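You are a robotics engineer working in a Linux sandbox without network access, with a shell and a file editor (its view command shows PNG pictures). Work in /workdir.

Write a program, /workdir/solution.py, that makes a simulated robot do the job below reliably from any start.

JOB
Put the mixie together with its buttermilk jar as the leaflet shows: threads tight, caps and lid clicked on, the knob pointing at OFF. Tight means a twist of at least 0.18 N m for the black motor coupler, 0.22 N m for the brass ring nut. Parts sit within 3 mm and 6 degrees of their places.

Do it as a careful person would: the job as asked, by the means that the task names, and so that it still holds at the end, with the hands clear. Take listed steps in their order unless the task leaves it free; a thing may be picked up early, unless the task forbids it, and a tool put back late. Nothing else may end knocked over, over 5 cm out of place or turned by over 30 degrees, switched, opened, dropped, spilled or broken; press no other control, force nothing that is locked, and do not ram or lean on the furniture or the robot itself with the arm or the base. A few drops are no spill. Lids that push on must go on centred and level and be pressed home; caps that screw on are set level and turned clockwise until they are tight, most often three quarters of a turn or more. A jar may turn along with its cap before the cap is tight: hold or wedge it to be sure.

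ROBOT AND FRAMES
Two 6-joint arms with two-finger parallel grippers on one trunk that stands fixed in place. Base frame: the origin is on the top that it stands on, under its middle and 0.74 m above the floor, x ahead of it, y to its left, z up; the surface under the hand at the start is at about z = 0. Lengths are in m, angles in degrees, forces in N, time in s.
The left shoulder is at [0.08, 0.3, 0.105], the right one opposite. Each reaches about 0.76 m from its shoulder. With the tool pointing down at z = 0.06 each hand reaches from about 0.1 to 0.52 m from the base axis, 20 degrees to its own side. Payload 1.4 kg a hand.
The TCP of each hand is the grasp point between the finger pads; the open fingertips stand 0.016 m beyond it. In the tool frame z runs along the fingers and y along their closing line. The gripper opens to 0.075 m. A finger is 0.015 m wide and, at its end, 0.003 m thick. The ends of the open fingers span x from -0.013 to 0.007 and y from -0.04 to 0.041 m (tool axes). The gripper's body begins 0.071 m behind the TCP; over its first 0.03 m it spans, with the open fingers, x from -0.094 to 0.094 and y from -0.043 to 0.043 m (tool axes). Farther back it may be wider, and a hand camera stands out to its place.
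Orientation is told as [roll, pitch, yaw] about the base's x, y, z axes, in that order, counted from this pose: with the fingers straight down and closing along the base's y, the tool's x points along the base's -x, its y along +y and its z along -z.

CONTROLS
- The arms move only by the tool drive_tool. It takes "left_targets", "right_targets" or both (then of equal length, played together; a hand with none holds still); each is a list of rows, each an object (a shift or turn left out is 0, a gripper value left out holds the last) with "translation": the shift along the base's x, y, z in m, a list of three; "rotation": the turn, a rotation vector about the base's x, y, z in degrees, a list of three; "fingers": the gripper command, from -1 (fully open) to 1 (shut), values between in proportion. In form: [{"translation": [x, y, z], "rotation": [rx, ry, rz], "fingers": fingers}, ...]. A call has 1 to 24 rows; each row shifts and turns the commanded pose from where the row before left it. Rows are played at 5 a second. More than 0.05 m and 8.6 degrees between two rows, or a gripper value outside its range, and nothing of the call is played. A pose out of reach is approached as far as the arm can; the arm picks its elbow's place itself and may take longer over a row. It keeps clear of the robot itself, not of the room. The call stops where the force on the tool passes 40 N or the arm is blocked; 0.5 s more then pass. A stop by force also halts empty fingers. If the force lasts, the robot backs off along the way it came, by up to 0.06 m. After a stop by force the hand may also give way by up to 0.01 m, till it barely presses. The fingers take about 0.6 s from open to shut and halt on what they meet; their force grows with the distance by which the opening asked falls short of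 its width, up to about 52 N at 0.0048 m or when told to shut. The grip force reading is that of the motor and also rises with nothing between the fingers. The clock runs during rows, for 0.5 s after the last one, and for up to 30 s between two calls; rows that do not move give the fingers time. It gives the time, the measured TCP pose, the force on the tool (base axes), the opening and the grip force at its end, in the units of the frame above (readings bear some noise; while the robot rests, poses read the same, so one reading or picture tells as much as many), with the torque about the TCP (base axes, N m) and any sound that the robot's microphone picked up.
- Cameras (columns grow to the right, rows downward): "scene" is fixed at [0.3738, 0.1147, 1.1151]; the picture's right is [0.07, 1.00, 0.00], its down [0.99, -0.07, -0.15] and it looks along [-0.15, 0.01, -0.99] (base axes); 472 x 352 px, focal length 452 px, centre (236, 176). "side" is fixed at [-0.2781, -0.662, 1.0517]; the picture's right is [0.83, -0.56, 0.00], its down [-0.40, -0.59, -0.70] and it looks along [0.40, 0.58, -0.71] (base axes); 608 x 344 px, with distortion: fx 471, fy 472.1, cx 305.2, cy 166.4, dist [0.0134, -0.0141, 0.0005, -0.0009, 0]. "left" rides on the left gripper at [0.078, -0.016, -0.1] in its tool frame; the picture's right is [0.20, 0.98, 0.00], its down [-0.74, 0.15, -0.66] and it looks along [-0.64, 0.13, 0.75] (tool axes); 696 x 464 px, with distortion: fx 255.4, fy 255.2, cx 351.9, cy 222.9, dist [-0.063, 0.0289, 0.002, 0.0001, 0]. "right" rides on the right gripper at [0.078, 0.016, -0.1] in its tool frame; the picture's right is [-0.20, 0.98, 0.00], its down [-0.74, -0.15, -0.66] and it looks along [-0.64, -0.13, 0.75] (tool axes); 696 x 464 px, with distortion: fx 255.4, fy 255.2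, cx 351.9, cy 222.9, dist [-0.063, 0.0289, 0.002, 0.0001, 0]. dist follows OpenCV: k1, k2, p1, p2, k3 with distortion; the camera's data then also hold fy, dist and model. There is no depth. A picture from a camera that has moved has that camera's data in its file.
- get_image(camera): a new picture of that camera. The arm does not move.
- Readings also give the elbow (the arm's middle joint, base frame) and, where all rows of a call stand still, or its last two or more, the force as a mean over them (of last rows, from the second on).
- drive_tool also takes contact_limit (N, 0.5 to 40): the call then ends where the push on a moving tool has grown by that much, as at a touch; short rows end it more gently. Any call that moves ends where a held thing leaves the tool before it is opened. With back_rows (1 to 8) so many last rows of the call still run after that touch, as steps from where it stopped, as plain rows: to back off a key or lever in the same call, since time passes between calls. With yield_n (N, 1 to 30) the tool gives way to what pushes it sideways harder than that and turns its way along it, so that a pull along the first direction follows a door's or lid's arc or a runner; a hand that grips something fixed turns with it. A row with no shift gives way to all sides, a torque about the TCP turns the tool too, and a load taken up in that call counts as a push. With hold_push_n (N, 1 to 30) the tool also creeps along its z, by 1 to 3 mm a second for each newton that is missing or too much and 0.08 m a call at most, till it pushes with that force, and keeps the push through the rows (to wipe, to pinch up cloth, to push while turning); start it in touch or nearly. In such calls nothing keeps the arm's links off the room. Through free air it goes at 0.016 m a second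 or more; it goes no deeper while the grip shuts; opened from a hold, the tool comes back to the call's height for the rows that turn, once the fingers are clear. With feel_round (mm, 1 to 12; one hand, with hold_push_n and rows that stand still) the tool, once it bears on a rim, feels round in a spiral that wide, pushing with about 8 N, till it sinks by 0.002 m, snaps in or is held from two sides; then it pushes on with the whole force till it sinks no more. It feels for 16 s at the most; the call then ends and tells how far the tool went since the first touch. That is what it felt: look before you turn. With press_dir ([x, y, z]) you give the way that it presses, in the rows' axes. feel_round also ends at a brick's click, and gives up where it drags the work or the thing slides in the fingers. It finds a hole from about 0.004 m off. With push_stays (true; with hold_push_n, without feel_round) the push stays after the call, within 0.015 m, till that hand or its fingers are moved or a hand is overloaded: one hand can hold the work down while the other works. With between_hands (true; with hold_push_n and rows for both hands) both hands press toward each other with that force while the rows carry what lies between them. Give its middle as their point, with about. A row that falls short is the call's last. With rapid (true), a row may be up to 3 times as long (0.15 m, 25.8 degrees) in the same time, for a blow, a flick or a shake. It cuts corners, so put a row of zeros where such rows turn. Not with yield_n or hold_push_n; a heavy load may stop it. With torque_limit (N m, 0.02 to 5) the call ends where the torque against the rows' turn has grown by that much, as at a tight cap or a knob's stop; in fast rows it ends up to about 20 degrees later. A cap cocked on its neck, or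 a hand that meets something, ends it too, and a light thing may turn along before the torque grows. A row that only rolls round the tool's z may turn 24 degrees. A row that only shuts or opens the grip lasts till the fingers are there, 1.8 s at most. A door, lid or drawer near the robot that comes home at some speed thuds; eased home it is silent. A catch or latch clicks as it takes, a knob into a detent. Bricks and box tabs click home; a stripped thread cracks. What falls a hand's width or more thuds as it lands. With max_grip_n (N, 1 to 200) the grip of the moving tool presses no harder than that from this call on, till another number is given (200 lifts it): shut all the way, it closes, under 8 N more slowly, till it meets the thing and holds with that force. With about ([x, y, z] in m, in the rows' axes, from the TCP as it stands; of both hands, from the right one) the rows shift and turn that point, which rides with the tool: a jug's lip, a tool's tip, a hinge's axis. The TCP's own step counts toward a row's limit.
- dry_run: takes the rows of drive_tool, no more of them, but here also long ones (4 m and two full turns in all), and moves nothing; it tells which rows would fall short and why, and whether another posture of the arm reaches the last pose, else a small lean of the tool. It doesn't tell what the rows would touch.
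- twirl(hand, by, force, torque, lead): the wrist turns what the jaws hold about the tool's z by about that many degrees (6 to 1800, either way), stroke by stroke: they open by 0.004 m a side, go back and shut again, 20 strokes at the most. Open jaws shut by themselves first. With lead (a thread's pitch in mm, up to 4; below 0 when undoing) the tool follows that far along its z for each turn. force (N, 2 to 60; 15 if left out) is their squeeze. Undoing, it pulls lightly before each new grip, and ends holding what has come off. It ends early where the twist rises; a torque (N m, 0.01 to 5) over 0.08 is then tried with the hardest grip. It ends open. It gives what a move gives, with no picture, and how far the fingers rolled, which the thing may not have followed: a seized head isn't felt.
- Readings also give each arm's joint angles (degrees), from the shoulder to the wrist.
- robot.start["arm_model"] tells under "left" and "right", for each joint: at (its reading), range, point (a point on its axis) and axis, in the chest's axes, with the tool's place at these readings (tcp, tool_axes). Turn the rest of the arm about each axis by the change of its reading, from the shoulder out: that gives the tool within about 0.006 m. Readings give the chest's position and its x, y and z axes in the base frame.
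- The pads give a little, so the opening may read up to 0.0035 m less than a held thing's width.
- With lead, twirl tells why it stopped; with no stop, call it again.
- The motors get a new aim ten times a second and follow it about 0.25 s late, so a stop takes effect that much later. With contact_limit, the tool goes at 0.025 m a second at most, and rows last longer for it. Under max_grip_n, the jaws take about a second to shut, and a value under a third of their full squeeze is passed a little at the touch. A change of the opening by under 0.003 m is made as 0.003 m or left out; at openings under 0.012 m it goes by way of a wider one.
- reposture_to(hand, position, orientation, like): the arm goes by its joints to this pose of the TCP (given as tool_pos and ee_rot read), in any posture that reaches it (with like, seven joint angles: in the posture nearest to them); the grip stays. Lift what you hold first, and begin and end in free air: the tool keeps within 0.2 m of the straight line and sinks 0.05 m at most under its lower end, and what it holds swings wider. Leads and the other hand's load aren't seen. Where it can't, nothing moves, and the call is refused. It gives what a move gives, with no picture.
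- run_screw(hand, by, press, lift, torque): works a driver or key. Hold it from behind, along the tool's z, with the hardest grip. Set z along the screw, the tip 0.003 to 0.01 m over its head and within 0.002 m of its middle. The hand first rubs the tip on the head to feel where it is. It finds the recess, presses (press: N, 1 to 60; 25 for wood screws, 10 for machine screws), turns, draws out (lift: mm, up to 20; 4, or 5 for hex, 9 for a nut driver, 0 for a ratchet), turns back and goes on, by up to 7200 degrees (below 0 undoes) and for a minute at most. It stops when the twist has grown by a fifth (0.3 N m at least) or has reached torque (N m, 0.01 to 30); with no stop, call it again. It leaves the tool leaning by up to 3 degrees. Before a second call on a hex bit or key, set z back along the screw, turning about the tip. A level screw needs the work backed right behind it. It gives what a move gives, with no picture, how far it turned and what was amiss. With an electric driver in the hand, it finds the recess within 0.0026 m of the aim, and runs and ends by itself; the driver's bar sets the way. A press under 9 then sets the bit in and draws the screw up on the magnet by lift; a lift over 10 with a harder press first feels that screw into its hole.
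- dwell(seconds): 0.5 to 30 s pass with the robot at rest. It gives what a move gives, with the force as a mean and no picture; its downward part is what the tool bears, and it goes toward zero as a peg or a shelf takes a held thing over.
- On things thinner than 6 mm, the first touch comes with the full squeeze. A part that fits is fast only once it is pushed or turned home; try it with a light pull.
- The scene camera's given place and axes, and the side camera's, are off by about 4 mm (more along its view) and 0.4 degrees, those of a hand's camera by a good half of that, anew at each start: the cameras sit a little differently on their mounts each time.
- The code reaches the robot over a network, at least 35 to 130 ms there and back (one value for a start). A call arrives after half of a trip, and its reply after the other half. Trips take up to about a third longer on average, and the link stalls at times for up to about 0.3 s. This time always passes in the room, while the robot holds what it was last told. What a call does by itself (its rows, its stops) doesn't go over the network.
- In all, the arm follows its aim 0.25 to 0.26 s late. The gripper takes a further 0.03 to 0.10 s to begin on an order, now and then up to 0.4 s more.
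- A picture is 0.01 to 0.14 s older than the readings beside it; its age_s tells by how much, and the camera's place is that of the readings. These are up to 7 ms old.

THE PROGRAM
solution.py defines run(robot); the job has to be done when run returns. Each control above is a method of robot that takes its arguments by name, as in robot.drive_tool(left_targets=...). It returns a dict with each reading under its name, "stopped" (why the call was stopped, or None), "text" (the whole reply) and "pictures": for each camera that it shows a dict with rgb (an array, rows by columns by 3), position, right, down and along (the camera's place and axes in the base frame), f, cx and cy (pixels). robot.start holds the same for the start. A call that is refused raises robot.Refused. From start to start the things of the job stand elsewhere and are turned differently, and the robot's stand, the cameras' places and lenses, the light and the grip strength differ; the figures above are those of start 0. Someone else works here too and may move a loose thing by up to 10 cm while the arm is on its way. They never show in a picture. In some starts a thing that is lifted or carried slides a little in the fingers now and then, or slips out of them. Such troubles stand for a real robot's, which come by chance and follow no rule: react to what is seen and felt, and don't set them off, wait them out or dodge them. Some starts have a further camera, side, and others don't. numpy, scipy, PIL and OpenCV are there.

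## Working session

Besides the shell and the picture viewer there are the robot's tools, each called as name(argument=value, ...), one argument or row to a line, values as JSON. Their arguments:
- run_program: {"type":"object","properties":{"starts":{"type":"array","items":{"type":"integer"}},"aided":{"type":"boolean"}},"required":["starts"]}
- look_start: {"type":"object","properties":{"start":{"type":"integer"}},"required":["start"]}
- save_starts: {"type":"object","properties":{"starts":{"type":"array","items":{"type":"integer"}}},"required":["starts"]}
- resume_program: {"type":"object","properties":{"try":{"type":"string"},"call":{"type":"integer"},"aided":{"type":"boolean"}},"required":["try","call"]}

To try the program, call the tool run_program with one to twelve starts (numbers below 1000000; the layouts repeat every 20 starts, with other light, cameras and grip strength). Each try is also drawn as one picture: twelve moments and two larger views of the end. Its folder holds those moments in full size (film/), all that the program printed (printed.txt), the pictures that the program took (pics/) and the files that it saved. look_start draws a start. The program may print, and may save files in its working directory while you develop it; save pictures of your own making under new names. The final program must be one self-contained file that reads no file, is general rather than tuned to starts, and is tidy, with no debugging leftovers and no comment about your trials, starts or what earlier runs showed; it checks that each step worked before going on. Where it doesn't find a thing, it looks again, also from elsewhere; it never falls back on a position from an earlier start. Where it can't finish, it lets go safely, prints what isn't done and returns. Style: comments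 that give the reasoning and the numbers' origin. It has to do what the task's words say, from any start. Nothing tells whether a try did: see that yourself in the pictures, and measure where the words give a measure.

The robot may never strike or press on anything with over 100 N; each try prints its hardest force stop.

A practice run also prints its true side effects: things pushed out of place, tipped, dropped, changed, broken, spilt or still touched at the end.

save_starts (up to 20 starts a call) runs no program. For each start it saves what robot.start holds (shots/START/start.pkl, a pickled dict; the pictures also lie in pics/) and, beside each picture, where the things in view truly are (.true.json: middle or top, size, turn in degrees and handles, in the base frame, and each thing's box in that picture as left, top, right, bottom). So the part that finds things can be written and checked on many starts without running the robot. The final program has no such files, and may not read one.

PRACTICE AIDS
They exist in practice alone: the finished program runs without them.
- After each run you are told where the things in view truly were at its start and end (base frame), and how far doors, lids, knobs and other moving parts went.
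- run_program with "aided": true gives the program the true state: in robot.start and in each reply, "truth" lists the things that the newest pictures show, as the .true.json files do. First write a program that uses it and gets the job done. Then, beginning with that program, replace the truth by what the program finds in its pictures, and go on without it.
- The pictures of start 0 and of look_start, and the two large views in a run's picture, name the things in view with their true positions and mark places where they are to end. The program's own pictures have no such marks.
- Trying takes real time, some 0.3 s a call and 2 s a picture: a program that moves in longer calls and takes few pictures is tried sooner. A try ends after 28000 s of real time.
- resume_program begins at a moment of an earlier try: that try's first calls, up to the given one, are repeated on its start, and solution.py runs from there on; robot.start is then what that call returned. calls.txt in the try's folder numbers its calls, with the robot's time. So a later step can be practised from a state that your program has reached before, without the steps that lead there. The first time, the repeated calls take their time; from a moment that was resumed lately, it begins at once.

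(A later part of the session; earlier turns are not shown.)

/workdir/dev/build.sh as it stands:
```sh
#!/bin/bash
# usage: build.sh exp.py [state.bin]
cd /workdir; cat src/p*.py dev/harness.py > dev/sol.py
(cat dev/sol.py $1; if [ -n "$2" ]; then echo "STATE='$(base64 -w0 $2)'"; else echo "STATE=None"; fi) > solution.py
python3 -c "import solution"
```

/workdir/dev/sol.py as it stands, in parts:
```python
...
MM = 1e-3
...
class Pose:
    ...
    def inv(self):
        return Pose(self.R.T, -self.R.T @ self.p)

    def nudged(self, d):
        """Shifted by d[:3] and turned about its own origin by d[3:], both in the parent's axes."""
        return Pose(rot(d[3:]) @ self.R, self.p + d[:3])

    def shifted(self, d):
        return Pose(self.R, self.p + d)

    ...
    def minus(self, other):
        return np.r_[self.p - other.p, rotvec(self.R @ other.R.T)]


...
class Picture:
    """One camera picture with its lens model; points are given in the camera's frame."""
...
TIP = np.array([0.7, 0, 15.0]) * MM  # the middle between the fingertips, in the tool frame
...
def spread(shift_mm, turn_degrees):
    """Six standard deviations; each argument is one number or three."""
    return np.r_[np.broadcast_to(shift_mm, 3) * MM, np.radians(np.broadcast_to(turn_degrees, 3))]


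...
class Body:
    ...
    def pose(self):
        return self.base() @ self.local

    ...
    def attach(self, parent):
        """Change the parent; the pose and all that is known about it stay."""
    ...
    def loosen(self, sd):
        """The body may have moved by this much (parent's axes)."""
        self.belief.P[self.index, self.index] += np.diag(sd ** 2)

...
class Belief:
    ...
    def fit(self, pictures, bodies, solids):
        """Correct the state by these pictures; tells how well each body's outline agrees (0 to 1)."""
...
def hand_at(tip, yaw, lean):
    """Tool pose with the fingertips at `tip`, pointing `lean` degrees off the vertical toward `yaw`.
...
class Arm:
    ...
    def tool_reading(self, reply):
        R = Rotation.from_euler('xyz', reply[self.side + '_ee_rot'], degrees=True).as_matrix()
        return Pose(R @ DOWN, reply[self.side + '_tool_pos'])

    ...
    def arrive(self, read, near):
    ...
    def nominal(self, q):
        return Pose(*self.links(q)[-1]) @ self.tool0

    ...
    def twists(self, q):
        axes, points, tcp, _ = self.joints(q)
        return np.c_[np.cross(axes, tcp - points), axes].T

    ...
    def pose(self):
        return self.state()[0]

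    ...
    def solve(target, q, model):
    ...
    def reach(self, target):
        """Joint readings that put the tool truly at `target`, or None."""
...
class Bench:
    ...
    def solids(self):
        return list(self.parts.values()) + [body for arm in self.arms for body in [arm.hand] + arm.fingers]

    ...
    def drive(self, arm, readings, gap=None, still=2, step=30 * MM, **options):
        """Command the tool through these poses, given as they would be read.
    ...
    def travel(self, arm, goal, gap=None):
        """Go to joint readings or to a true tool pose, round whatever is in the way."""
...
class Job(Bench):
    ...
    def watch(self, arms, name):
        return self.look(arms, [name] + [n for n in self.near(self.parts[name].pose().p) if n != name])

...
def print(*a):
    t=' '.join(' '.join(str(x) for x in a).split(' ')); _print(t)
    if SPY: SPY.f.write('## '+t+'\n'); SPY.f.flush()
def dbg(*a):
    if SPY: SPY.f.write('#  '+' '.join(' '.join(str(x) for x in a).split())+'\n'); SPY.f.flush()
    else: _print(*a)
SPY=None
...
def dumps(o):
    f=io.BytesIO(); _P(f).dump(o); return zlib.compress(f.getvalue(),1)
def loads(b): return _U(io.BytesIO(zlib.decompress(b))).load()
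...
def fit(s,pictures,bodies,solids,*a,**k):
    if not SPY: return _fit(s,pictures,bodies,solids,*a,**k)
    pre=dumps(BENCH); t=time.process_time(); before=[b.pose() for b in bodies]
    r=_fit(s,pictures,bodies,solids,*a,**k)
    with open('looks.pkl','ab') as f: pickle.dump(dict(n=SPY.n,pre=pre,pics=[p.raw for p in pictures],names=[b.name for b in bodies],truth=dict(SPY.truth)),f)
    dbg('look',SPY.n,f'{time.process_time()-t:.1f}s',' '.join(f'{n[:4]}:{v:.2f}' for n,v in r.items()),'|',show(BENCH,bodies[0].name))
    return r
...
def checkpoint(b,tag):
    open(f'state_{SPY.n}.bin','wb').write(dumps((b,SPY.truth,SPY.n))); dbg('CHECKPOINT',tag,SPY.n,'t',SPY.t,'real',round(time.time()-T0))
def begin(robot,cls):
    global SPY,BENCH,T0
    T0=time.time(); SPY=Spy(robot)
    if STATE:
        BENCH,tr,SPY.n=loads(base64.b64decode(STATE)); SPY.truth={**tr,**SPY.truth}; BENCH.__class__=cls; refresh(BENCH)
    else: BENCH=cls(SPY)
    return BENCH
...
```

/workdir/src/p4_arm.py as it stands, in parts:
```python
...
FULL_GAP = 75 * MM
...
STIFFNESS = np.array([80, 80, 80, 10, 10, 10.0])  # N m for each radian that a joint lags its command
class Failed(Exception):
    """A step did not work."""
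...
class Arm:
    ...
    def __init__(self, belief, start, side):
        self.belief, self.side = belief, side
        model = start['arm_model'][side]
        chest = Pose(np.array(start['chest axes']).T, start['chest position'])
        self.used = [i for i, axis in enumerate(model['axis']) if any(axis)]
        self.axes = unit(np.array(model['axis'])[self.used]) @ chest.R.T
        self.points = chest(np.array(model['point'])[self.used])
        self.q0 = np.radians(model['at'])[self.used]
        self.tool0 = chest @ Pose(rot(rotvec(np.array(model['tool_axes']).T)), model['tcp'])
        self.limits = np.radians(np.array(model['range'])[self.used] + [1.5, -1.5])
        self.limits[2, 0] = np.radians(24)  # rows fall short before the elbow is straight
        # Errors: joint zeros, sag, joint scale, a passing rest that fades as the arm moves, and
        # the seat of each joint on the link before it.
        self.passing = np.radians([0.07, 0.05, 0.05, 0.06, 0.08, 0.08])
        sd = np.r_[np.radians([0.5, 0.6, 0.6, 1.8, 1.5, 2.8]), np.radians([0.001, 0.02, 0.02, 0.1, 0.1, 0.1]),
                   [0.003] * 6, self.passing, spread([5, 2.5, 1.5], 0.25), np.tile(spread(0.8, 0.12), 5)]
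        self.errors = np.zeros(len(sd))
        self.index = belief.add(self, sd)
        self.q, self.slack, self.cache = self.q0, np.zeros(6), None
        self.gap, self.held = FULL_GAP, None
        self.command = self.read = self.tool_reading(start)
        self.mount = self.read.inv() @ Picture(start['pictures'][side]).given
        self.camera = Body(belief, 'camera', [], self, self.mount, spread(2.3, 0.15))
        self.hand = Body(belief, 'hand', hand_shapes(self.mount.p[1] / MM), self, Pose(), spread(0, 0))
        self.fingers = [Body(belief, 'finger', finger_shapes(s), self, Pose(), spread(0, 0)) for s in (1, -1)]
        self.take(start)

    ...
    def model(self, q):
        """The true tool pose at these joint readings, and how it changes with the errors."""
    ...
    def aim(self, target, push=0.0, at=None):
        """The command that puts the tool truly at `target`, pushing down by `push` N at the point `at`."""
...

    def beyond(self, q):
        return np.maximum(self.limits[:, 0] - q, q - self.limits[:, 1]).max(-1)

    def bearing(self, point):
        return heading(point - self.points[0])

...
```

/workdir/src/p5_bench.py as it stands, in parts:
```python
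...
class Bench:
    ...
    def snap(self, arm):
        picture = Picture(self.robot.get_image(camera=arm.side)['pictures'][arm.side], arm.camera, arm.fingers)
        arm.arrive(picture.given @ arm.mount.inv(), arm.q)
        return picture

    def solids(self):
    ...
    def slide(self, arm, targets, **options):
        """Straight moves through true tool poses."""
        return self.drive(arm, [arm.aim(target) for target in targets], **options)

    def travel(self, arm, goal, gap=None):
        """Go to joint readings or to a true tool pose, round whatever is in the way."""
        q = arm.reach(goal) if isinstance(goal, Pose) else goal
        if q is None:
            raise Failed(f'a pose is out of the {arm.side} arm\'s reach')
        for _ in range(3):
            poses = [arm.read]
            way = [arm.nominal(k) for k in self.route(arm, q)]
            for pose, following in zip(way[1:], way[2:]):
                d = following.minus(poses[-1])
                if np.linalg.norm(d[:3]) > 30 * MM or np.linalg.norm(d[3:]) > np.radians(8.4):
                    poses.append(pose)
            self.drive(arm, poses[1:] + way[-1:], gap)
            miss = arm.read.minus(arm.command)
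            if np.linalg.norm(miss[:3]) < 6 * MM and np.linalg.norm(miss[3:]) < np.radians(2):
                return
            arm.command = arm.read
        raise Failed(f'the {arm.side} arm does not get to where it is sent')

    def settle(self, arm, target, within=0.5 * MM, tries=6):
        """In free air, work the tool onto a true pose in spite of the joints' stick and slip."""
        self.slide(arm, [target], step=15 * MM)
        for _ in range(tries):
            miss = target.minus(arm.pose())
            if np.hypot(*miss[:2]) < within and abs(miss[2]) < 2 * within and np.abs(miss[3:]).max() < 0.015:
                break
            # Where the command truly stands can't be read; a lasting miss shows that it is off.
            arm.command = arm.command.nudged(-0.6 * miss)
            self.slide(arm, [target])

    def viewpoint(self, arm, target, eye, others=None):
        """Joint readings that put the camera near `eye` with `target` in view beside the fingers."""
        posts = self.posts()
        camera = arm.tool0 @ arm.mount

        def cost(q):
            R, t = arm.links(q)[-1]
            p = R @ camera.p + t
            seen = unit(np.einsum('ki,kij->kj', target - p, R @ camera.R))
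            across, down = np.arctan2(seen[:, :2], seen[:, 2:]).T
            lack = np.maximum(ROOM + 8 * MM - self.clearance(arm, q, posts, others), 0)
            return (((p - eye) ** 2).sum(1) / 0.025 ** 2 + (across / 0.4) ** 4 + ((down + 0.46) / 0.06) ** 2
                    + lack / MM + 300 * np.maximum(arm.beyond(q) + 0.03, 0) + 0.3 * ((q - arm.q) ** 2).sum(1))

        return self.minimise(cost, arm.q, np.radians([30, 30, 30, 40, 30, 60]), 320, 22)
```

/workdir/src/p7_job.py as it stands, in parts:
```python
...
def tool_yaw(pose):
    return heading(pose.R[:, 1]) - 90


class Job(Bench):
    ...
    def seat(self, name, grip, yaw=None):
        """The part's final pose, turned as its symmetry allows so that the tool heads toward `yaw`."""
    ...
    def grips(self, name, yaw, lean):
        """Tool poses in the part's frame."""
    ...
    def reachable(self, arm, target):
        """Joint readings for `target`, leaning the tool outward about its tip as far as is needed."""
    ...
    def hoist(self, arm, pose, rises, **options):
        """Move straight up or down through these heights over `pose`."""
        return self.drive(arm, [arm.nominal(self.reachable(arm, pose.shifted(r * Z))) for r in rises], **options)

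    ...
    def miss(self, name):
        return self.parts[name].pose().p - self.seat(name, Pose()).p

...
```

run_program(
  starts=[9,0,5],
  aided=true,
)

```text
start 9: the program ran to its end; ended at 54 s after 45 calls; force stops 0; side effects: none; picture: runs/008_start9/film.png
truly, at the start (base frame, m): mixie motor middle [0.277, 0.11, 0.059], turned -92.0 degrees; grey drip shield middle [0.242, -0.065, 0.008], turned -90.0 degrees; jar spindle middle [0.242, -0.225, 0.042], turned -90.0 degrees; black jar foot middle [0.227, 0.48, 0.037], turned -85.0 degrees; red seal middle [0.223, 0.304, 0.015], turned -85.0 degrees; steel mixie jar middle [0.396, 0.462, 0.038], turned -85.0 degrees; orange spacer middle [0.313, 0.311, 0.016], turned -85.0 degrees; wavy whipper middle [0.332, -0.16, 0.01], turned -90.0 degrees; black motor coupler middle [0.242, -0.145, 0.014], turned -90.0 degrees; brass ring nut middle [0.332, -0.07, 0.01], turned -90.0 degrees; blue spindle cap middle [0.332, -0.25, 0.013], turned -90.0 degrees; white jar lid middle [0.442, -0.11, 0.018], turned -90.0 degrees; red lid stopper middle [0.447, -0.26, 0.015], turned -90.0 degrees; speed knob middle [0.408, 0.318, 0.013], turned -85.0 degrees; teal tray middle [0.325, 0.412, 0.011], turned -85.0 degrees; dark green tray middle [0.357, -0.17, 0.007], turned -90.0 degrees
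truly, at the end (base frame, m): mixie motor middle [0.277, 0.11, 0.059], turned -92.0 degrees; grey drip shield middle [0.242, -0.065, 0.008], turned -90.0 degrees; jar spindle middle [0.242, -0.225, 0.042], turned -90.0 degrees; black jar foot middle [0.227, 0.48, 0.037], turned -85.0 degrees; red seal middle [0.223, 0.304, 0.015], turned -85.0 degrees; steel mixie jar middle [0.396, 0.462, 0.038], turned -85.0 degrees; orange spacer middle [0.313, 0.311, 0.016], turned -85.0 degrees; wavy whipper middle [0.332, -0.16, 0.01], turned -90.0 degrees; black motor coupler middle [0.242, -0.145, 0.014], turned -90.0 degrees; brass ring nut middle [0.332, -0.07, 0.01], turned -90.0 degrees; blue spindle cap middle [0.332, -0.25, 0.013], turned -90.0 degrees; white jar lid middle [0.442, -0.11, 0.018], turned -90.0 degrees; red lid stopper middle [0.447, -0.26, 0.015], turned -90.0 degrees; speed knob middle [0.408, 0.318, 0.013], turned -85.0 degrees; dark green tray middle [0.357, -0.17, 0.007], turned -90.0 degrees; dishcloth middle [0.156, -0.497, 0.019], its own corners [[0.114, -0.474, 0.001], [0.111, -0.553, 0.007], [0.253, -0.544, 0.002], [0.3, -0.422, 0.001]], 27% lying open
real 43 cpu 1

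start 0: the program ran to its end; ended at 51 s after 45 calls; force stops 0; side effects: none; picture: runs/008_start0/film.png
truly, at the start (base frame, m): mixie motor middle [0.332, 0.091, 0.059], turned -88.0 degrees; grey drip shield middle [0.242, -0.065, 0.008], turned -90.0 degrees; jar spindle middle [0.242, -0.225, 0.042], turned -90.0 degrees; black jar foot middle [0.242, 0.464, 0.037], turned -90.0 degrees; red seal middle [0.224, 0.29, 0.015], turned -90.0 degrees; steel mixie jar middle [0.41, 0.432, 0.038], turned -90.0 degrees; orange spacer middle [0.314, 0.289, 0.016], turned -90.0 degrees; wavy whipper middle [0.332, -0.16, 0.01], turned -90.0 degrees; black motor coupler middle [0.242, -0.145, 0.014], turned -90.0 degrees; brass ring nut middle [0.332, -0.07, 0.01], turned -90.0 degrees; blue spindle cap middle [0.332, -0.25, 0.013], turned -90.0 degrees; white jar lid middle [0.442, -0.11, 0.018], turned -90.0 degrees; red lid stopper middle [0.447, -0.26, 0.015], turned -90.0 degrees; speed knob middle [0.409, 0.289, 0.013], turned -90.0 degrees; teal tray middle [0.334, 0.389, 0.011], turned -90.0 degrees; dark green tray middle [0.357, -0.17, 0.007], turned -90.0 degrees
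truly, at the end (base frame, m): mixie motor middle [0.253, 0.078, 0.059], turned -90.0 degrees; grey drip shield middle [0.242, -0.065, 0.008], turned -90.0 degrees; jar spindle middle [0.242, -0.225, 0.042], turned -90.0 degrees; black jar foot middle [0.242, 0.464, 0.037], turned -90.0 degrees; red seal middle [0.224, 0.29, 0.015], turned -90.0 degrees; steel mixie jar middle [0.41, 0.432, 0.038], turned -90.0 degrees; orange spacer middle [0.314, 0.289, 0.016], turned -90.0 degrees; wavy whipper middle [0.332, -0.16, 0.01], turned -90.0 degrees; black motor coupler middle [0.242, -0.145, 0.014], turned -90.0 degrees; brass ring nut middle [0.332, -0.07, 0.01], turned -90.0 degrees; blue spindle cap middle [0.332, -0.25, 0.013], turned -90.0 degrees; white jar lid middle [0.442, -0.11, 0.018], turned -90.0 degrees; red lid stopper middle [0.447, -0.26, 0.015], turned -90.0 degrees; speed knob middle [0.409, 0.289, 0.013], turned -90.0 degrees; dark green tray middle [0.357, -0.17, 0.007], turned -90.0 degrees; teal tray middle [0.334, 0.389, 0.011], turned -90.0 degrees
real 42 cpu 0

start 5: the program ran to its end; ended at 50 s after 45 calls; force stops 0; side effects: none; picture: runs/008_start5/film.png
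truly, at the start (base frame, m): mixie motor middle [0.27, 0.007, 0.059], turned -95.0 degrees; grey drip shield middle [0.236, -0.159, 0.008], turned -92.0 degrees; jar spindle middle [0.231, -0.319, 0.042], turned -92.0 degrees; black jar foot middle [0.24, 0.357, 0.037], turned -92.0 degrees; red seal middle [0.217, 0.183, 0.015], turned -92.0 degrees; steel mixie jar middle [0.406, 0.321, 0.038], turned -92.0 degrees; orange spacer middle [0.307, 0.18, 0.016], turned -92.0 degrees; wavy whipper middle [0.323, -0.257, 0.01], turned -92.0 degrees; black motor coupler middle [0.234, -0.239, 0.014], turned -92.0 degrees; brass ring nut middle [0.326, -0.167, 0.01], turned -92.0 degrees; blue spindle cap middle [0.32, -0.347, 0.013], turned -92.0 degrees; white jar lid middle [0.435, -0.21, 0.018], turned -92.0 degrees; red lid stopper middle [0.435, -0.36, 0.015], turned -92.0 degrees; speed knob middle [0.402, 0.178, 0.013], turned -92.0 degrees; dark green tray middle [0.348, -0.268, 0.007], turned -92.0 degrees; teal tray middle [0.33, 0.28, 0.011], turned -92.0 degrees
truly, at the end (base frame, m): mixie motor middle [0.27, 0.007, 0.059], turned -95.0 degrees; grey drip shield middle [0.236, -0.159, 0.008], turned -92.0 degrees; jar spindle middle [0.231, -0.319, 0.042], turned -92.0 degrees; black jar foot middle [0.24, 0.357, 0.037], turned -92.0 degrees; red seal middle [0.217, 0.183, 0.015], turned -92.0 degrees; steel mixie jar middle [0.406, 0.321, 0.038], turned -92.0 degrees; orange spacer middle [0.307, 0.18, 0.016], turned -92.0 degrees; wavy whipper middle [0.323, -0.257, 0.01], turned -92.0 degrees; black motor coupler middle [0.234, -0.239, 0.014], turned -92.0 degrees; brass ring nut middle [0.326, -0.167, 0.01], turned -92.0 degrees; blue spindle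 cap middle [0.32, -0.347, 0.013], turned -92.0 degrees; white jar lid middle [0.435, -0.21, 0.018], turned -92.0 degrees; red lid stopper middle [0.435, -0.36, 0.015], turned -92.0 degrees; speed knob middle [0.402, 0.178, 0.013], turned -92.0 degrees; dark green tray middle [0.348, -0.268, 0.007], turned -92.0 degrees; teal tray middle [0.33, 0.28, 0.011], turned -92.0 degrees
real 41 cpu 1
```

```bash
cd /workdir; cat > dev/plot.py <<'E'
import cv2,numpy as np
COL=[(0,0,220),(0,150,0),(220,0,0),(0,150,200),(180,0,180),(120,120,0),(0,0,0)]
def panel(series,w=330,h=260,title='',dots=True):
    im=np.full((h,w,3),255,np.uint8); al=np.vstack([np.c_[x,y] for x,y in series]); lo,hi=al.min(0),al.max(0)+1e-9
    f=lambda p:((p-lo)/(hi-lo)*[w-20,-(h-35)]+[10,h-10]).astype(np.int32)
    z=f(np.zeros(2)); cv2.line(im,(0,int(z[1])),(w,int(z[1])),(200,200,200)); cv2.line(im,(int(z[0]),0),(int(z[0]),h),(200,200,200))
    for (x,y),c in zip(series,COL*3):
        p=f(np.c_[x,y]); cv2.polylines(im,[p],False,c,1,cv2.LINE_AA)
        for q in p if dots else []: cv2.circle(im,tuple(q.tolist()),2,c,-1)
    cv2.putText(im,f'{title} x{lo[0]:.3g}..{hi[0]:.3g} y{lo[1]:.3g}..{hi[1]:.3g}',(3,13),0,.42,(0,0,0),1,cv2.LINE_AA); im[-1]=0; im[:,-1]=0
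    return im
E
python3 - <<'E'
import sys,pickle; sys.path.insert(0,'/workdir/dev')
from plot import *
np.set_printoptions(precision=2,suppress=True,linewidth=200)
rows=[]
for s in (9,0,5):
    l=pickle.load(open(f'/workdir/runs/008_start{s}/h.pkl','rb')); c=np.degrees([e[1] for e in l]); q=np.degrees([e[2] for e in l]); t=np.array([e[0] for e in l])
    m=t=='tri'
    rows.append(np.hstack([panel([(c[m,j],q[m,j]),(c[m,j],c[m,j])],250,200,f'j{j+1}') for j in range(6)]))
    print(s, 'dt',l[3][4]-l[2][4])
    for i in np.where(~m)[0]:
        if s==9 or 'dith' in t[i]: print(t[i],'%.1f'%(c[i,0]/.5),q[i]-c[i])
cv2.imwrite('/workdir/pics/o.png',np.vstack(rows))
E
```

```text
9 dt 0.7999999999999998
wait 1.0 [-0.21 -0.18  0.07 -0.22 -0.42 -0.32]
jump -1.0 [-0.06  0.61 -0.01  0.51 -0.02  0.02]
wait -1.0 [-0.01  0.61 -0.01  0.51  0.09  0.07]
jump 1.0 [-0.43 -0.39 -0.23 -0.11 -0.35 -0.43]
wait 1.0 [-0.22 -0.01 -0.21  0.1  -0.2  -0.23]
jump -0.7 [ 0.1   0.59 -0.06  0.49 -0.05  0.05]
wait -0.7 [ 0.17  0.57 -0.06  0.5   0.1   0.21]
jump 0.7 [-0.02 -0.11 -0.35  0.02 -0.03  0.18]
wait 0.7 [-0.06 -0.09 -0.29  0.03 -0.14  0.14]
jump -2.0 [ 0.3   0.51 -0.29  0.54  0.23  0.27]
wait -2.0 [ 0.29  0.49 -0.23  0.4   0.22  0.27]
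jump 2.0 [-0.09 -0.24 -0.15 -0.18 -0.05 -0.02]
wait 2.0 [-0.14 -0.3  -0.1  -0.27 -0.16 -0.07]
dither 0.0 [-0.09 -0.11  0.13 -0.04  0.05  0.03]
dither 0.0 [ 0.2   0.02  0.15 -0.11  0.3   0.21]
dither 0.0 [ 0.14  0.02  0.07 -0.12 -0.02 -0.23]
dither 0.0 [-0.01  0.26 -0.17  0.18  0.23 -0.08]
dither2 0.0 [-0.    0.16  0.03 -0.11 -0.05  0.02]
dither2 0.0 [-0.13  0.02  0.22  0.04 -0.08  0.28]
0 dt 0.8999999999999995
dither 0.0 [ 0.11 -0.02  0.07 -0.08  0.15  0.03]
dither 0.0 [-0.05  0.23 -0.12  0.16 -0.01 -0.22]
dither 0.0 [ 0.19 -0.02  0.05  0.14 -0.1  -0.18]
dither 0.0 [ 0.04  0.2  -0.05  0.13  0.04 -0.04]
dither2 0.0 [ 0.14  0.18 -0.12 -0.19  0.06  0.06]
dither2 0.0 [ 0.05  0.05  0.13 -0.1   0.09  0.17]
5 dt 0.6999999999999993
dither 0.0 [ 0.14 -0.18  0.33  0.03  0.16  0.06]
dither 0.0 [ 0.12 -0.04  0.08  0.14  0.09  0.14]
dither 0.0 [ 0.17  0.01 -0.13  0.09 -0.03  0.09]
dither 0.0 [ 0.2   0.01 -0.02 -0.11  0.13  0.31]
dither2 0.0 [ 0.08  0.15 -0.23 -0.04 -0.21 -0.19]
dither2 0.0 [ 0.22  0.08 -0.08  0.17  0.16  0.04]
```

View /workdir/pics/o.png

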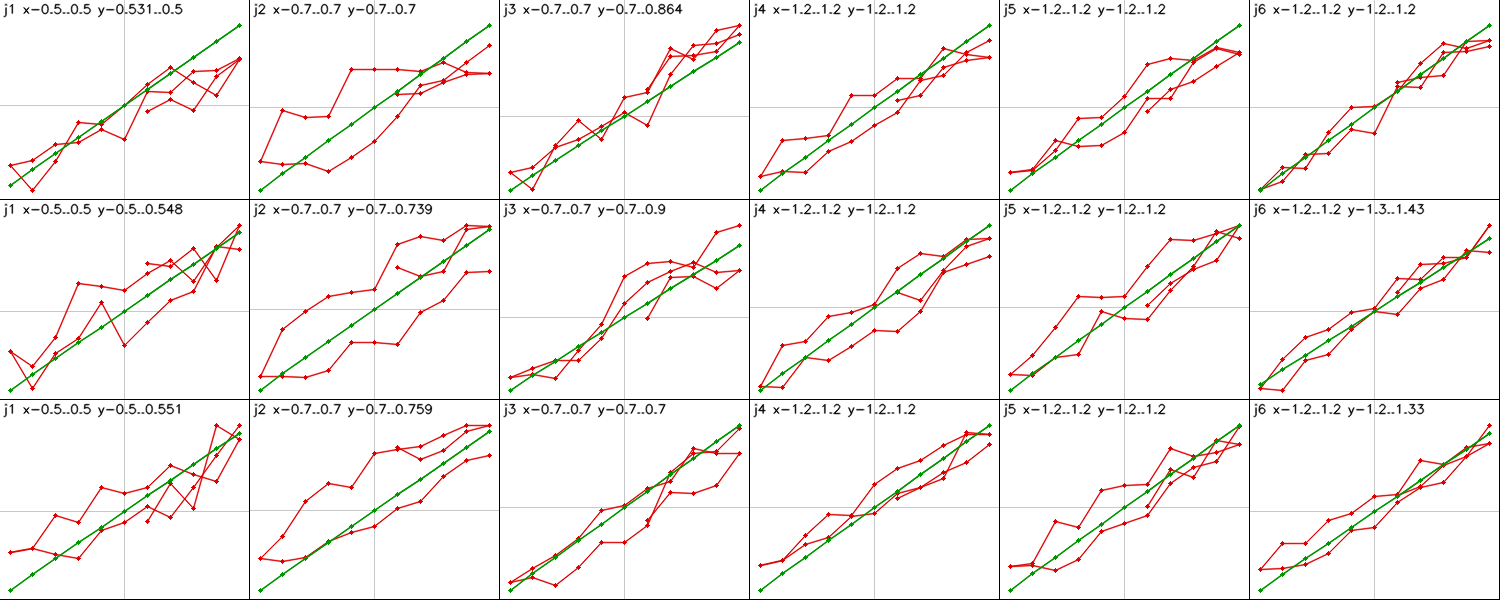

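```bash
cd /workdir
cat > dev/k3.py <<'E'
import sys; sys.path.insert(0,'dev')
import sol; from sol import *
b,tr,n=loads(open('runs/006_start9/state_19.bin','rb').read())
L=b.left; np.set_printoptions(precision=2)
q0=L.reach(hand_at(np.array([.31,.11,.16]),-38,14))
l=pickle.load(open('runs/008_start9/h.pkl','rb'))
for e in l[:16]+l[-6:]:
    d=L.nominal(q0+e[2]).minus(L.nominal(q0+e[1])); c=L.nominal(q0+e[1]).minus(L.nominal(q0)); print(e[0],c[:3]*1e3,d[:3]*1e3,np.degrees(d[3:]))
l=pickle.load(open('runs/005_start9/log.pkl','rb')); print(type(l[0]),[type(x) for x in l[0]])
D=[];Q=[]
for h,r,p in l:
    a=getattr(b,h); t=a.tool_reading(r); c=Picture(p).given@a.mount.inv(); D.append(t.minus(c)); Q.append(t.minus(a.nominal(np.radians(r[h+'_joint angles'])[a.used])))
for D in (D,Q):
  D=np.array(D)[[h=='left' for h,_,_ in l]]; print(D[:,:3].mean(0)*1e3,D[:,:3].std(0)*1e3,np.degrees(D[:,3:].std(0)))
E
python3 dev/k3.py
```

```text
tri [-1.06  0.78 -1.45] [ 0.02 -0.23 -0.36] [-0.28  0.16  0.19]
tri [-2.13  1.57 -2.89] [ 0.28  0.19 -0.44] [-0.26 -0.01  0.08]
tri [-3.2   2.37 -4.3 ] [0.46 0.9  0.36] [-0.33  0.02  0.01]
tri [-4.27  3.18 -5.69] [ 0.62 -0.29  1.25] [-0.59 -0.18  0.15]
tri [-5.34  3.99 -7.07] [ 0.88 -0.49  1.41] [-0.71 -0.36 -0.09]
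tri [-4.27  3.18 -5.69] [0.72 1.51 0.23] [-0.18 -0.12  0.22]
tri [-3.2   2.37 -4.3 ] [-0.45  1.12 -0.35] [0.07 0.22 0.36]
tri [-2.13  1.57 -2.89] [-0.53  0.91 -1.76] [0.36 0.14 0.17]
tri [-1.06  0.78 -1.45] [-0.08  1.27 -1.38] [0.56 0.13 0.07]
tri [0. 0. 0.] [-0.44  0.95 -2.51] [0.53 0.44 0.06]
tri [ 1.06 -0.78  1.47] [-0.6   0.71 -2.16] [0.51 0.62 0.28]
tri [ 2.12 -1.54  2.96] [-0.45  0.76 -2.24] [0.53 0.24 0.1 ]
tri [ 3.18 -2.3   4.47] [-0.49  1.3  -2.54] [ 0.57  0.5  -0.08]
tri [ 4.23 -3.05  6.  ] [-0.24  1.14 -2.34] [0.54 0.69 0.23]
tri [ 5.28 -3.8   7.54] [-0.79  0.67 -2.18] [ 0.55  0.33 -0.04]
tri [ 4.23 -3.05  6.  ] [-0.24  0.13 -0.74] [ 0.17  0.09 -0.14]
dither [0. 0. 0.] [ 0.07  0.73 -0.  ] [ 0.02 -0.05  0.14]
dither [0. 0. 0.] [-0.24 -0.26 -0.81] [ 0.23 -0.09  0.09]
dither [0. 0. 0.] [-0.14 -0.66 -0.4 ] [ 0.02 -0.05 -0.36]
dither [0. 0. 0.] [ 0.57  0.53 -0.6 ] [ 0.36  0.07 -0.01]
dither2 [0. 0. 0.] [ 0.36 -0.46 -0.89] [0.   0.09 0.01]
dither2 [0. 0. 0.] [-0.54  0.75 -1.11] [0.05 0.31 0.38]
<class 'tuple'> [<class 'str'>, <class 'dict'>, <class 'dict'>]
[ 0.19  0.09 -0.17] [0.68 0.6  0.28] [0.06 0.05 0.04]
[ 0.2  -0.04  0.  ] [0.24 0.21 0.22] [0.04 0.05 0.06]
```

```bash
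cd /workdir; cat > dev/e3.py <<'E'
def main(robot):
    b=begin(robot,Job); L,R=b.arms; log=[]
    b.travel(L,hand_at(np.array([.30,.11,.14]),-38,14),gap=.07); b.watch([L],'motor')
    q0=L.solve(L.command,L.q,lambda q:(L.nominal(q),L.twists(q)))
    A=np.radians([.5,.7,.7,1.2,1.2,1.2]); c0=L.command
    def pic(tag,r):
        p=SPY.get_image(camera='left')['pictures']['left']; log.append((tag,(L.command.R,L.command.p),r,p))
    for f in np.arange(.2,1.7,.2): pic('tri',b.drive(L,[L.nominal(q0+f*A)],still=0))
    pic('again',None); pic('again',None)
    for _ in range(3): pic('still',b.drive(L,[],still=2))
    for f in np.arange(0,8): pic('lat2',b.drive(L,[c0.shifted(np.array([.6,.8,0])*f*.5*MM)],still=2))
    pic('again',None); pic('dwell',SPY.dwell(seconds=2))
    pickle.dump((dumps(b),log),open('h.pkl','wb'))
E
dev/build.sh dev/e3.py runs/006_start9/state_19.bin
```

```text
(no output)
```

resume_program(
  try="006_start9",
  call=19,
  aided=true,
)

```text
start 9: the program ran to its end; ended at 52 s after 45 calls; force stops 0; side effects: none; picture: runs/009_start9/film.png
truly, at the start (base frame, m): mixie motor middle [0.277, 0.11, 0.059], turned -92.0 degrees; grey drip shield middle [0.242, -0.065, 0.008], turned -90.0 degrees; jar spindle middle [0.242, -0.225, 0.042], turned -90.0 degrees; black jar foot middle [0.227, 0.48, 0.037], turned -85.0 degrees; red seal middle [0.223, 0.304, 0.015], turned -85.0 degrees; steel mixie jar middle [0.396, 0.462, 0.038], turned -85.0 degrees; orange spacer middle [0.313, 0.311, 0.016], turned -85.0 degrees; wavy whipper middle [0.332, -0.16, 0.01], turned -90.0 degrees; black motor coupler middle [0.242, -0.145, 0.014], turned -90.0 degrees; brass ring nut middle [0.332, -0.07, 0.01], turned -90.0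 degrees; blue spindle cap middle [0.332, -0.25, 0.013], turned -90.0 degrees; white jar lid middle [0.442, -0.11, 0.018], turned -90.0 degrees; red lid stopper middle [0.447, -0.26, 0.015], turned -90.0 degrees; speed knob middle [0.408, 0.318, 0.013], turned -85.0 degrees; teal tray middle [0.325, 0.412, 0.011], turned -85.0 degrees; dark green tray middle [0.357, -0.17, 0.007], turned -90.0 degrees
truly, at the end (base frame, m): mixie motor middle [0.277, 0.11, 0.059], turned -92.0 degrees; grey drip shield middle [0.242, -0.065, 0.008], turned -90.0 degrees; jar spindle middle [0.242, -0.225, 0.042], turned -90.0 degrees; black jar foot middle [0.227, 0.48, 0.037], turned -85.0 degrees; red seal middle [0.223, 0.304, 0.015], turned -85.0 degrees; steel mixie jar middle [0.396, 0.462, 0.038], turned -85.0 degrees; orange spacer middle [0.313, 0.311, 0.016], turned -85.0 degrees; wavy whipper middle [0.332, -0.16, 0.01], turned -90.0 degrees; black motor coupler middle [0.242, -0.145, 0.014], turned -90.0 degrees; brass ring nut middle [0.332, -0.07, 0.01], turned -90.0 degrees; blue spindle cap middle [0.332, -0.25, 0.013], turned -90.0 degrees; white jar lid middle [0.442, -0.11, 0.018], turned -90.0 degrees; red lid stopper middle [0.447, -0.26, 0.015], turned -90.0 degrees; speed knob middle [0.408, 0.318, 0.013], turned -85.0 degrees; dark green tray middle [0.357, -0.17, 0.007], turned -90.0 degrees; teal tray middle [0.325, 0.412, 0.011], turned -85.0 degrees
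real 34 cpu 1
```

```bash
cd /workdir; cat > dev/k4.py <<'E'
import sys; sys.path.insert(0,'dev')
import sol; from sol import *
st,log=pickle.load(open('runs/009_start9/h.pkl','rb')); np.set_printoptions(precision=2)
for tag,c,r,d in log:
    b=loads(st); L=b.left; m=b.parts['motor']; pt=m.pose()([0,0,.11]); p=Picture(d,L.camera,[]); out=[]
    if r: rr=r
    def where(read):
        L.slack=np.zeros(6); L.arrive(read,L.q); L.slack=np.zeros(6); L.cache=None; return L.camera.pose().inv()(pt)*1e3
    a=[where(x) for x in (Pose(*c),L.tool_reading(rr),p.given@L.mount.inv())]
    b.belief.P*=0; m.loosen(spread(3,.5)); b.belief.fit([p],[m],b.solids()); t=L.camera.pose().inv()(m.pose()([0,0,.11]))*1e3
    print(f'{tag:6}',t[:2],'cmd',(a[0]-t)[:2],'read',(a[1]-t)[:2],'pic',(a[2]-t)[:2],d.get('age_s'))
E
python3 dev/k4.py
```

```text
tri    [  4.75 -34.79] cmd [ 0.28 -0.21] read [-0.36  0.03] pic [ 0.61 -0.08] 0.044
tri    [  4.84 -33.63] cmd [-0.42  0.78] read [-0.21 -0.12] pic [ 0.65 -0.25] 0.022
tri    [  3.92 -32.34] cmd [-0.13  1.65] read [-0.43 -0.34] pic [ 0.66 -0.22] 0.034
tri    [  3.67 -30.79] cmd [-0.51  2.24] read [-1.27 -0.83] pic [-0.27  0.1 ] 0.045
tri    [  3.17 -28.88] cmd [-0.63  2.48] read [-0.55 -0.23] pic [ 0.58 -0.01] 0.023
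tri    [  2.16 -28.09] cmd [-0.26  3.82] read [-0.44 -0.13] pic [ 0.67 -0.21] 0.045
tri    [  1.51 -23.33] cmd [-0.25  1.2 ] read [ 0.04 -0.53] pic [ 0.6  -0.08] 0.013
tri    [  1.56 -20.69] cmd [-0.94  0.68] read [-0.29 -0.22] pic [-0.59 -0.36] 0.045
again  [  1.57 -20.7 ] cmd [-0.95  0.69] read [-0.3  -0.21] pic [ 0.09 -0.16] 0.041
again  [  1.57 -20.7 ] cmd [-0.95  0.69] read [-0.29 -0.22] pic [ 0.27 -0.13] 0.014
still  [  1.57 -20.68] cmd [-0.95  0.67] read [-0.56 -0.29] pic [ 0.25 -0.13] 0.026
still  [  1.59 -20.66] cmd [-0.97  0.65] read [-0.57 -0.31] pic [ 0.23 -0.13] 0.037
still  [  1.58 -20.64] cmd [-0.96  0.62] read [-0.57 -0.34] pic [ 0.23 -0.15] 0.015
lat2   [  7.01 -32.76] cmd [-1.36 -4.42] read [-1.62 -0.56] pic [-0.65 -0.41] 0.025
lat2   [  6.98 -32.83] cmd [-1.81 -4.41] read [-1.61 -0.66] pic [-0.62 -0.37] 0.013
lat2   [  5.84 -34.38] cmd [-1.15 -2.93] read [-1.62 -0.42] pic [-0.59 -0.51] 0.034
lat2   [  5.33 -34.51] cmd [-1.12 -2.87] read [-1.61 -0.54] pic [-0.61 -0.47] 0.045
lat2   [  4.72 -34.63] cmd [-0.98 -2.82] read [-1.48 -0.49] pic [-0.52 -0.11] 0.032
lat2   [  4.09 -34.77] cmd [-0.83 -2.75] read [-1.54 -0.46] pic [-0.55 -0.09] 0.033
lat2   [  4.05 -34.8 ] cmd [-1.27 -2.79] read [-1.5  -0.44] pic [-0.52 -0.08] 0.03
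lat2   [  3.38 -34.92] cmd [-1.08 -2.74] read [-1.38 -0.44] pic [-0.55 -0.26] 0.028
again  [  3.38 -34.93] cmd [-1.08 -2.73] read [-1.39 -0.43] pic [-0.56 -0.26] 0.024
dwell  [  3.31 -34.99] cmd [-1.01 -2.66] read [-1.4  -0.42] pic [-0.62 -0.25] 0.023
```

```bash
cd /workdir
python3 - <<'E'
p='src/p5_bench.py'; s=open(p).read()
s=s.replace('''        picture = Picture(self.robot.get_image(camera=arm.side)['pictures'][arm.side], arm.camera, arm.fingers)
        arm.arrive(picture.given @ arm.mount.inv(), arm.q)
        return picture
''','''        return Picture(self.robot.get_image(camera=arm.side)['pictures'][arm.side], arm.camera, arm.fingers)
''')
s=s.replace('''            if np.linalg.norm(miss[:3]) < 6 * MM and np.linalg.norm(miss[3:]) < np.radians(2):
                return
''','''            if np.linalg.norm(miss[:3]) < 12 * MM and np.linalg.norm(miss[3:]) < np.radians(4):
                if not arm.held:  # where the command stands can't be read; on average it is where the tool rests
                    arm.command = arm.command.nudged(0.2 * miss)
                return
''')
s=s.replace('''        for _ in range(3):
            poses = [arm.read]''','''        arm.trim = np.zeros(6)
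        for _ in range(3):
            poses = [arm.read]''')
a=s.index('    def settle'); b=s.index('    def viewpoint')
s=s[:a]+'''    def settle(self, arm, target, within=0.5 * MM, point=TIP):
        """In free air, work a point of the tool onto its place in spite of the joints' stick and slip."""
        for _ in range(8):
            self.slide(arm, [target], step=15 * MM)
            shift = target(point) - arm.pose()(point)
            twist = target.minus(arm.pose())[3:]
            shift[:2] *= max(0.8, 0.5 * MM / np.hypot(*shift[:2])) * (np.hypot(*shift[:2]) > within)
            shift[2] *= abs(shift[2]) > 0.9 * MM
            twist *= 0.7 * (np.abs(twist) > np.radians(0.8))
            if not shift.any() and not twist.any():
                break
            arm.trim += np.r_[shift - np.cross(twist, target.R @ point), twist]

'''+s[b:]
open(p,'w').write(s)
p='src/p4_arm.py'; s=open(p).read()
a=s.index('    def aim'); b=s.index('    def beyond')
s=s[:a]+'''    def aim(self, target, force=(0, 0, 0), point=TIP, torque=(0, 0, 0)):
        """The command that puts the tool truly at `target` while that point of it exerts this force."""
        q = self.solve(target.nudged(self.trim), self.q, self.model)
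        if self.beyond(q) > np.radians(5):
            raise Failed(f'a pose is out of the {self.side} arm\\'s reach')
        q = q + self.twists(q).T @ np.r_[force, np.cross(target.R @ point, force) + torque] / STIFFNESS
        return self.nominal(np.clip(q, *(self.limits + np.radians([-1.2, 1.2])).T))

'''+s[b:]
s=s.replace("self.gap, self.held = FULL_GAP, None","self.gap, self.held, self.trim = FULL_GAP, None, np.zeros(6)")
open(p,'w').write(s)
p='src/p7_job.py'; s=open(p).read()
s=s.replace("return self.drive(arm, [arm.nominal(self.reachable(arm, pose.shifted(r * Z))) for r in rises], **options)",
"return self.slide(arm, [arm.model(self.reachable(arm, pose.shifted(r * Z)))[0] for r in rises], **options)")
open(p,'w').write(s)
E
cat > dev/e4.py <<'E'
def main(robot):
    b=begin(robot,Job); L,R=b.arms; n='coupler'; part=b.parts[n]
    for a in b.arms: a.trim=np.zeros(6)
    L.command=L.read.shifted(-.006*Z)
    axis=b.seat(n,Pose()).p; mid=L.bearing(axis)
    def at(yaw,z): return Pose(None,axis+z*Z)@b.grips(n,yaw,10)[0]
    z=.004
    for stroke in range(7):
        part.attach(None); L.held=None
        b.slide(L,[L.pose()],gap=.04,still=3)
        y0=tool_yaw(L.pose())
        b.slide(L,[at(y,z) for y in np.linspace(y0,mid+56,int((mid+56-y0)/8)+2)])
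        part.loosen(spread([.3,.3,1.5],.5)); b.watch(b.arms,n); z=b.miss(n)[2]
        b.drive(L,[],gap=0,still=4,max_grip_n=15); dbg('gap',L.gap*1e3,'z',z*1e3)
        ys=np.arange(mid+48,mid-57,-8); o=[]
        for k in range(0,len(ys),2):
            r=b.drive(L,[L.aim(at(y,z),-4*Z) for y in ys[k:k+2]],still=0); o.append('%.2f'%L.torque[2])
            if abs(L.torque[2])>.6: break
        dbg('Tz',*o)
        if abs(L.torque[2])>.25: break
    checkpoint(b,'tight')
    b.watch(b.arms,n)
E
dev/build.sh dev/e4.py runs/007_start9/state_104.bin
```

```text
(no output)
```

resume_program(
  try="007_start9",
  call=104,
  aided=true,
)

```text
start 9: the program ran to its end; ended at 253 s after 86 calls; force stops 0; side effects: mx coupler is still touched; picture: runs/010_start9/film.png
truly, at the start (base frame, m): mixie motor middle [0.277, 0.11, 0.059], turned -92.0 degrees; grey drip shield middle [0.242, -0.065, 0.008], turned -90.0 degrees; jar spindle middle [0.242, -0.225, 0.042], turned -90.0 degrees; black jar foot middle [0.227, 0.48, 0.037], turned -85.0 degrees; red seal middle [0.223, 0.304, 0.015], turned -85.0 degrees; steel mixie jar middle [0.396, 0.462, 0.038], turned -85.0 degrees; orange spacer middle [0.313, 0.311, 0.016], turned -85.0 degrees; wavy whipper middle [0.332, -0.16, 0.01], turned -90.0 degrees; black motor coupler middle [0.242, -0.145, 0.014], turned -90.0 degrees; brass ring nut middle [0.332, -0.07, 0.01], turned -90.0 degrees; blue spindle cap middle [0.332, -0.25, 0.013], turned -90.0 degrees; white jar lid middle [0.442, -0.11, 0.018], turned -90.0 degrees; red lid stopper middle [0.447, -0.26, 0.015], turned -90.0 degrees; speed knob middle [0.408, 0.318, 0.013], turned -85.0 degrees; teal tray middle [0.325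, 0.412, 0.011], turned -85.0 degrees; dark green tray middle [0.357, -0.17, 0.007], turned -90.0 degrees
truly, at the end (base frame, m): mixie motor middle [0.277, 0.11, 0.059], turned -92.0 degrees; grey drip shield middle [0.307, 0.11, 0.104], turned -60.0 degrees; jar spindle middle [0.242, -0.225, 0.042], turned -90.0 degrees; black jar foot middle [0.227, 0.48, 0.037], turned -85.0 degrees; red seal middle [0.223, 0.304, 0.015], turned -85.0 degrees; steel mixie jar middle [0.396, 0.462, 0.038], turned -85.0 degrees; orange spacer middle [0.313, 0.311, 0.016], turned -85.0 degrees; wavy whipper middle [0.332, -0.16, 0.01], turned -90.0 degrees; black motor coupler middle [0.307, 0.109, 0.119], turned -114.0 degrees; brass ring nut middle [0.332, -0.07, 0.01], turned -90.0 degrees; blue spindle cap middle [0.332, -0.25, 0.013], turned -90.0 degrees; white jar lid middle [0.442, -0.11, 0.018], turned -90.0 degrees; red lid stopper middle [0.447, -0.26, 0.015], turned -90.0 degrees; speed knob middle [0.408, 0.318, 0.013], turned -85.0 degrees; dark green tray middle [0.357, -0.17, 0.007], turned -90.0 degrees; teal tray middle [0.325, 0.412, 0.011], turned -85.0 degrees
real 168 cpu 4
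```

```bash
cd /workdir; dev/lg 010; A=1 dev/lg 010 | tail -16
```

```text
#  look 108 0.3s coup:0.60 moto:0.66 shie:0.42 | coupler [308.1 109.1 111.9] tilt[-0.4 0.6] yaw 30.0 rel [ 0.5 -0.2 112. ] TRUE [307. 109. 112.] top 131 tilt 0 yaw 32.0
#  gap 30.700000000000003 z 3.9800701289084555
#  Tz 0.12 0.08 0.06 0.09 0.06 0.04 0.06
#  look 120 0.3s coup:0.65 moto:0.67 shie:0.39 | coupler [308. 109.2 111.6] tilt[-0.3 0.6] yaw 30.0 rel [ 0.4 -0.1 111.7] TRUE [307. 109. 112.] top 131 tilt 0 yaw -79.0
#  gap 31.4 z 3.667074010615792
#  Tz 0.07 0.06 0.02 0.10 0.08 0.09 0.12
#  look 132 0.3s coup:0.62 moto:0.66 shie:0.37 | coupler [308.1 109.3 111.3] tilt[-0.3 0.5] yaw 30.0 rel [ 0.4 -0. 111.3] TRUE [307. 109. 111.] top 130 tilt 0 yaw 170.0
#  gap 31.099999999999998 z 3.3359152192286716
#  Tz 0.11 0.08 0.10 0.06 0.03 0.12 0.04
#  look 144 0.3s coup:0.64 moto:0.66 shie:0.35 | coupler [308.1 109.3 111. ] tilt[-0.3 0.4] yaw 30.0 rel [ 0.4 -0.1 111. ] TRUE [307. 109. 111.] top 130 tilt 0 yaw 59.0
#  gap 31.099999999999998 z 2.996746051740912
#  Tz 0.09 0.08 0.10 0.08 0.12 0.06 0.10
#  look 156 0.3s coup:0.64 moto:0.66 shie:0.37 | coupler [308.1 109.2 110.7] tilt[-0.4 0.4] yaw 30.0 rel [ 0.4 -0.1 110.7] TRUE [307. 109. 111.] top 130 tilt 0 yaw -51.0
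#  gap 30.700000000000003 z 2.734441926838263
#  Tz 0.10 0.07 0.10 0.11 0.06 0.07 0.09
#  look 168 0.3s coup:0.67 moto:0.66 shie:0.37 | coupler [308.1 109.3 110.4] tilt[-0.3 0.1] yaw 30.0 rel [ 0.4 -0.1 110.4] TRUE [307. 109. 110.] top 129 tilt 0 yaw -164.0
#  gap 31.4 z 2.4371451453731874
#  Tz 0.09 0.08 0.10 0.11 0.12 0.09 0.09
#  look 180 0.3s coup:0.63 moto:0.67 shie:0.41 | coupler [308.1 109.3 110.1] tilt[-0.4 -0.1] yaw 30.0 rel [ 0.5 -0. 110.2] TRUE [307. 109. 110.] top 129 tilt 0 yaw 86.0
#  gap 31.099999999999998 z 2.183001862565731
#  Tz 0.09 0.11 0.13 0.03 0.08 0.09 0.07
#  CHECKPOINT tight 188 t 252.8 real 166
#  look 190 0.2s coup:0.62 moto:0.68 shie:0.34 | coupler [308.2 109.4 110. ] tilt[-0.3 0.1] yaw 30.0 rel [ 0.5 0. 110.1] TRUE [307. 109. 110.] top 129 tilt 0 yaw -24.0
## real 168 cpu 4
177 t238.5 drive l n4 [3.8 -0.9 6.5] [-0.4 -1.2 0.8] [-0.07] -> [307.5 108. 134.] [0.7 -10.3 -94.2] F[-0.5 1.2 -1.2] T[-0.06 0.0 -0.02] g39.6/0.1
178 t242.6 drive l n17 [-2.4 -0.5 1.3] [-2.1 2.2 111.] -> [306.1 105.8 134.1] [-1.5 -9.7 16.7] F[1.3 0.0 0.1] T[-0.04 -0.02 -0.01] g39.6/0.0
#  look 180 0.3s coup:0.63 moto:0.67 shie:0.41 | coupler [308.1 109.3 110.1] tilt[-0.4 -0.1] yaw 30.0 rel [ 0.5 -0. 110.2] TRUE [307. 109. 110.] top 129 tilt 0 yaw 86.0
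181 t245.2 drive l n4 [0. 0. 0.] [0. 0. 0.] {'max_grip_n': 15} [1.0] -> [305.8 106.8 133.9] [-1.4 -9.6 17.2] F[-0.1 -1.4 0.8] T[-0.09 -0.05 -0.04] g31.1/15.2
#  gap 31.099999999999998 z 2.183001862565731
182 t246.3 drive l n2 [-2.6 1.8 -7.6] [1.1 1.1 -16.2] -> [305.1 105.9 133.4] [-1.3 -9.9 1.5] F[-0.5 0.6 1.8] T[0.07 0.05 0.09] g31.1/15.5
183 t247.4 drive l n2 [-0. 0.2 -0.1] [-0.2 0. -16.] -> [306. 107.3 133.5] [-1.3 -10.3 -14.2] F[4.9 -4.2 6.3] T[0.23 0.01 0.11] g31.1/15.5
184 t248.5 drive l n2 [0.1 0.1 -0.1] [-0.2 -0. -16.] -> [306. 107.1 133.3] [-0.7 -10.7 -30.3] F[1.9 -2.0 4.8] T[-0.05 -0.03 0.13] g31.1/15.4
185 t249.7 drive l n2 [0.2 -0. -0.1] [-0.2 -0. -16.] -> [305.9 106.6 133.4] [-0.6 -10.9 -46.7] F[-0.1 1.6 2.3] T[-0.02 -0.06 0.03] g31.1/15.4
186 t250.7 drive l n2 [0.3 -0.1 -0.1] [-0.2 -0.1 -15.9] -> [306. 106.4 133.2] [-0.3 -11.0 -62.4] F[-3.1 1.6 0.1] T[-0.08 0.01 0.08] g31.1/15.0
187 t251.8 drive l n2 [0.3 -0.2 -0.1] [-0.2 -0.1 -15.9] -> [307. 106.5 133.2] [0.1 -11.2 -78.4] F[1.1 -3.0 4.9] T[0.05 -0.13 0.09] g30.7/15.5
188 t252.8 drive l n2 [0.3 -0.3 -0.1] [-0.2 -0.1 -15.9] -> [307. 106.2 132.9] [0.5 -11.1 -94.6] F[1.2 0.1 4.5] T[0.0 -0.04 0.07] g30.7/14.8
#  Tz 0.09 0.11 0.13 0.03 0.08 0.09 0.07
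#  CHECKPOINT tight 188 t 252.8 real 166
#  look 190 0.2s coup:0.62 moto:0.68 shie:0.34 | coupler [308.2 109.4 110. ] tilt[-0.3 0.1] yaw 30.0 rel [ 0.5 0. 110.1] TRUE [307. 109. 110.] top 129 tilt 0 yaw -24.0
## real 168 cpu 4
```

```bash
cd /workdir; sed -i 's/L.command=L.read.shifted(-.006\*Z)/pass/; s/z=.004/z=.002/; s/range(7)/range(9)/; s/abs(L.torque\[2\])>.6/abs(L.torque[2])>1.6/' dev/e4.py
cat >> dev/e4.py <<'E'
    for g in (8,12,20,30,50):
        b.slide(L,[L.pose()],gap=.04,still=3)
        y0=tool_yaw(L.pose())
        b.slide(L,[at(y,z) for y in np.linspace(y0,mid+16,int(abs(mid+16-y0)/8)+2)])
        b.drive(L,[],gap=0,still=4,max_grip_n=g); o=[]
        for y in np.arange(mid+13,mid-9,-3):
            r=b.drive(L,[L.aim(at(y,z),-2*Z)],still=0); o.append('%.2f/%.1f'%(L.torque[2],tool_yaw(L.pose())-y))
        dbg('grip',g,r['left_grip_force'],*o); b.watch([L],n)
E
dev/build.sh dev/e4.py runs/010_start9/state_188.bin; tail -3 runs/010_start9/calls.txt | cut -c1-150
```

```text
188 252.8 s drive_tool
189 252.9 s get_image
190 253.1 s get_image
```

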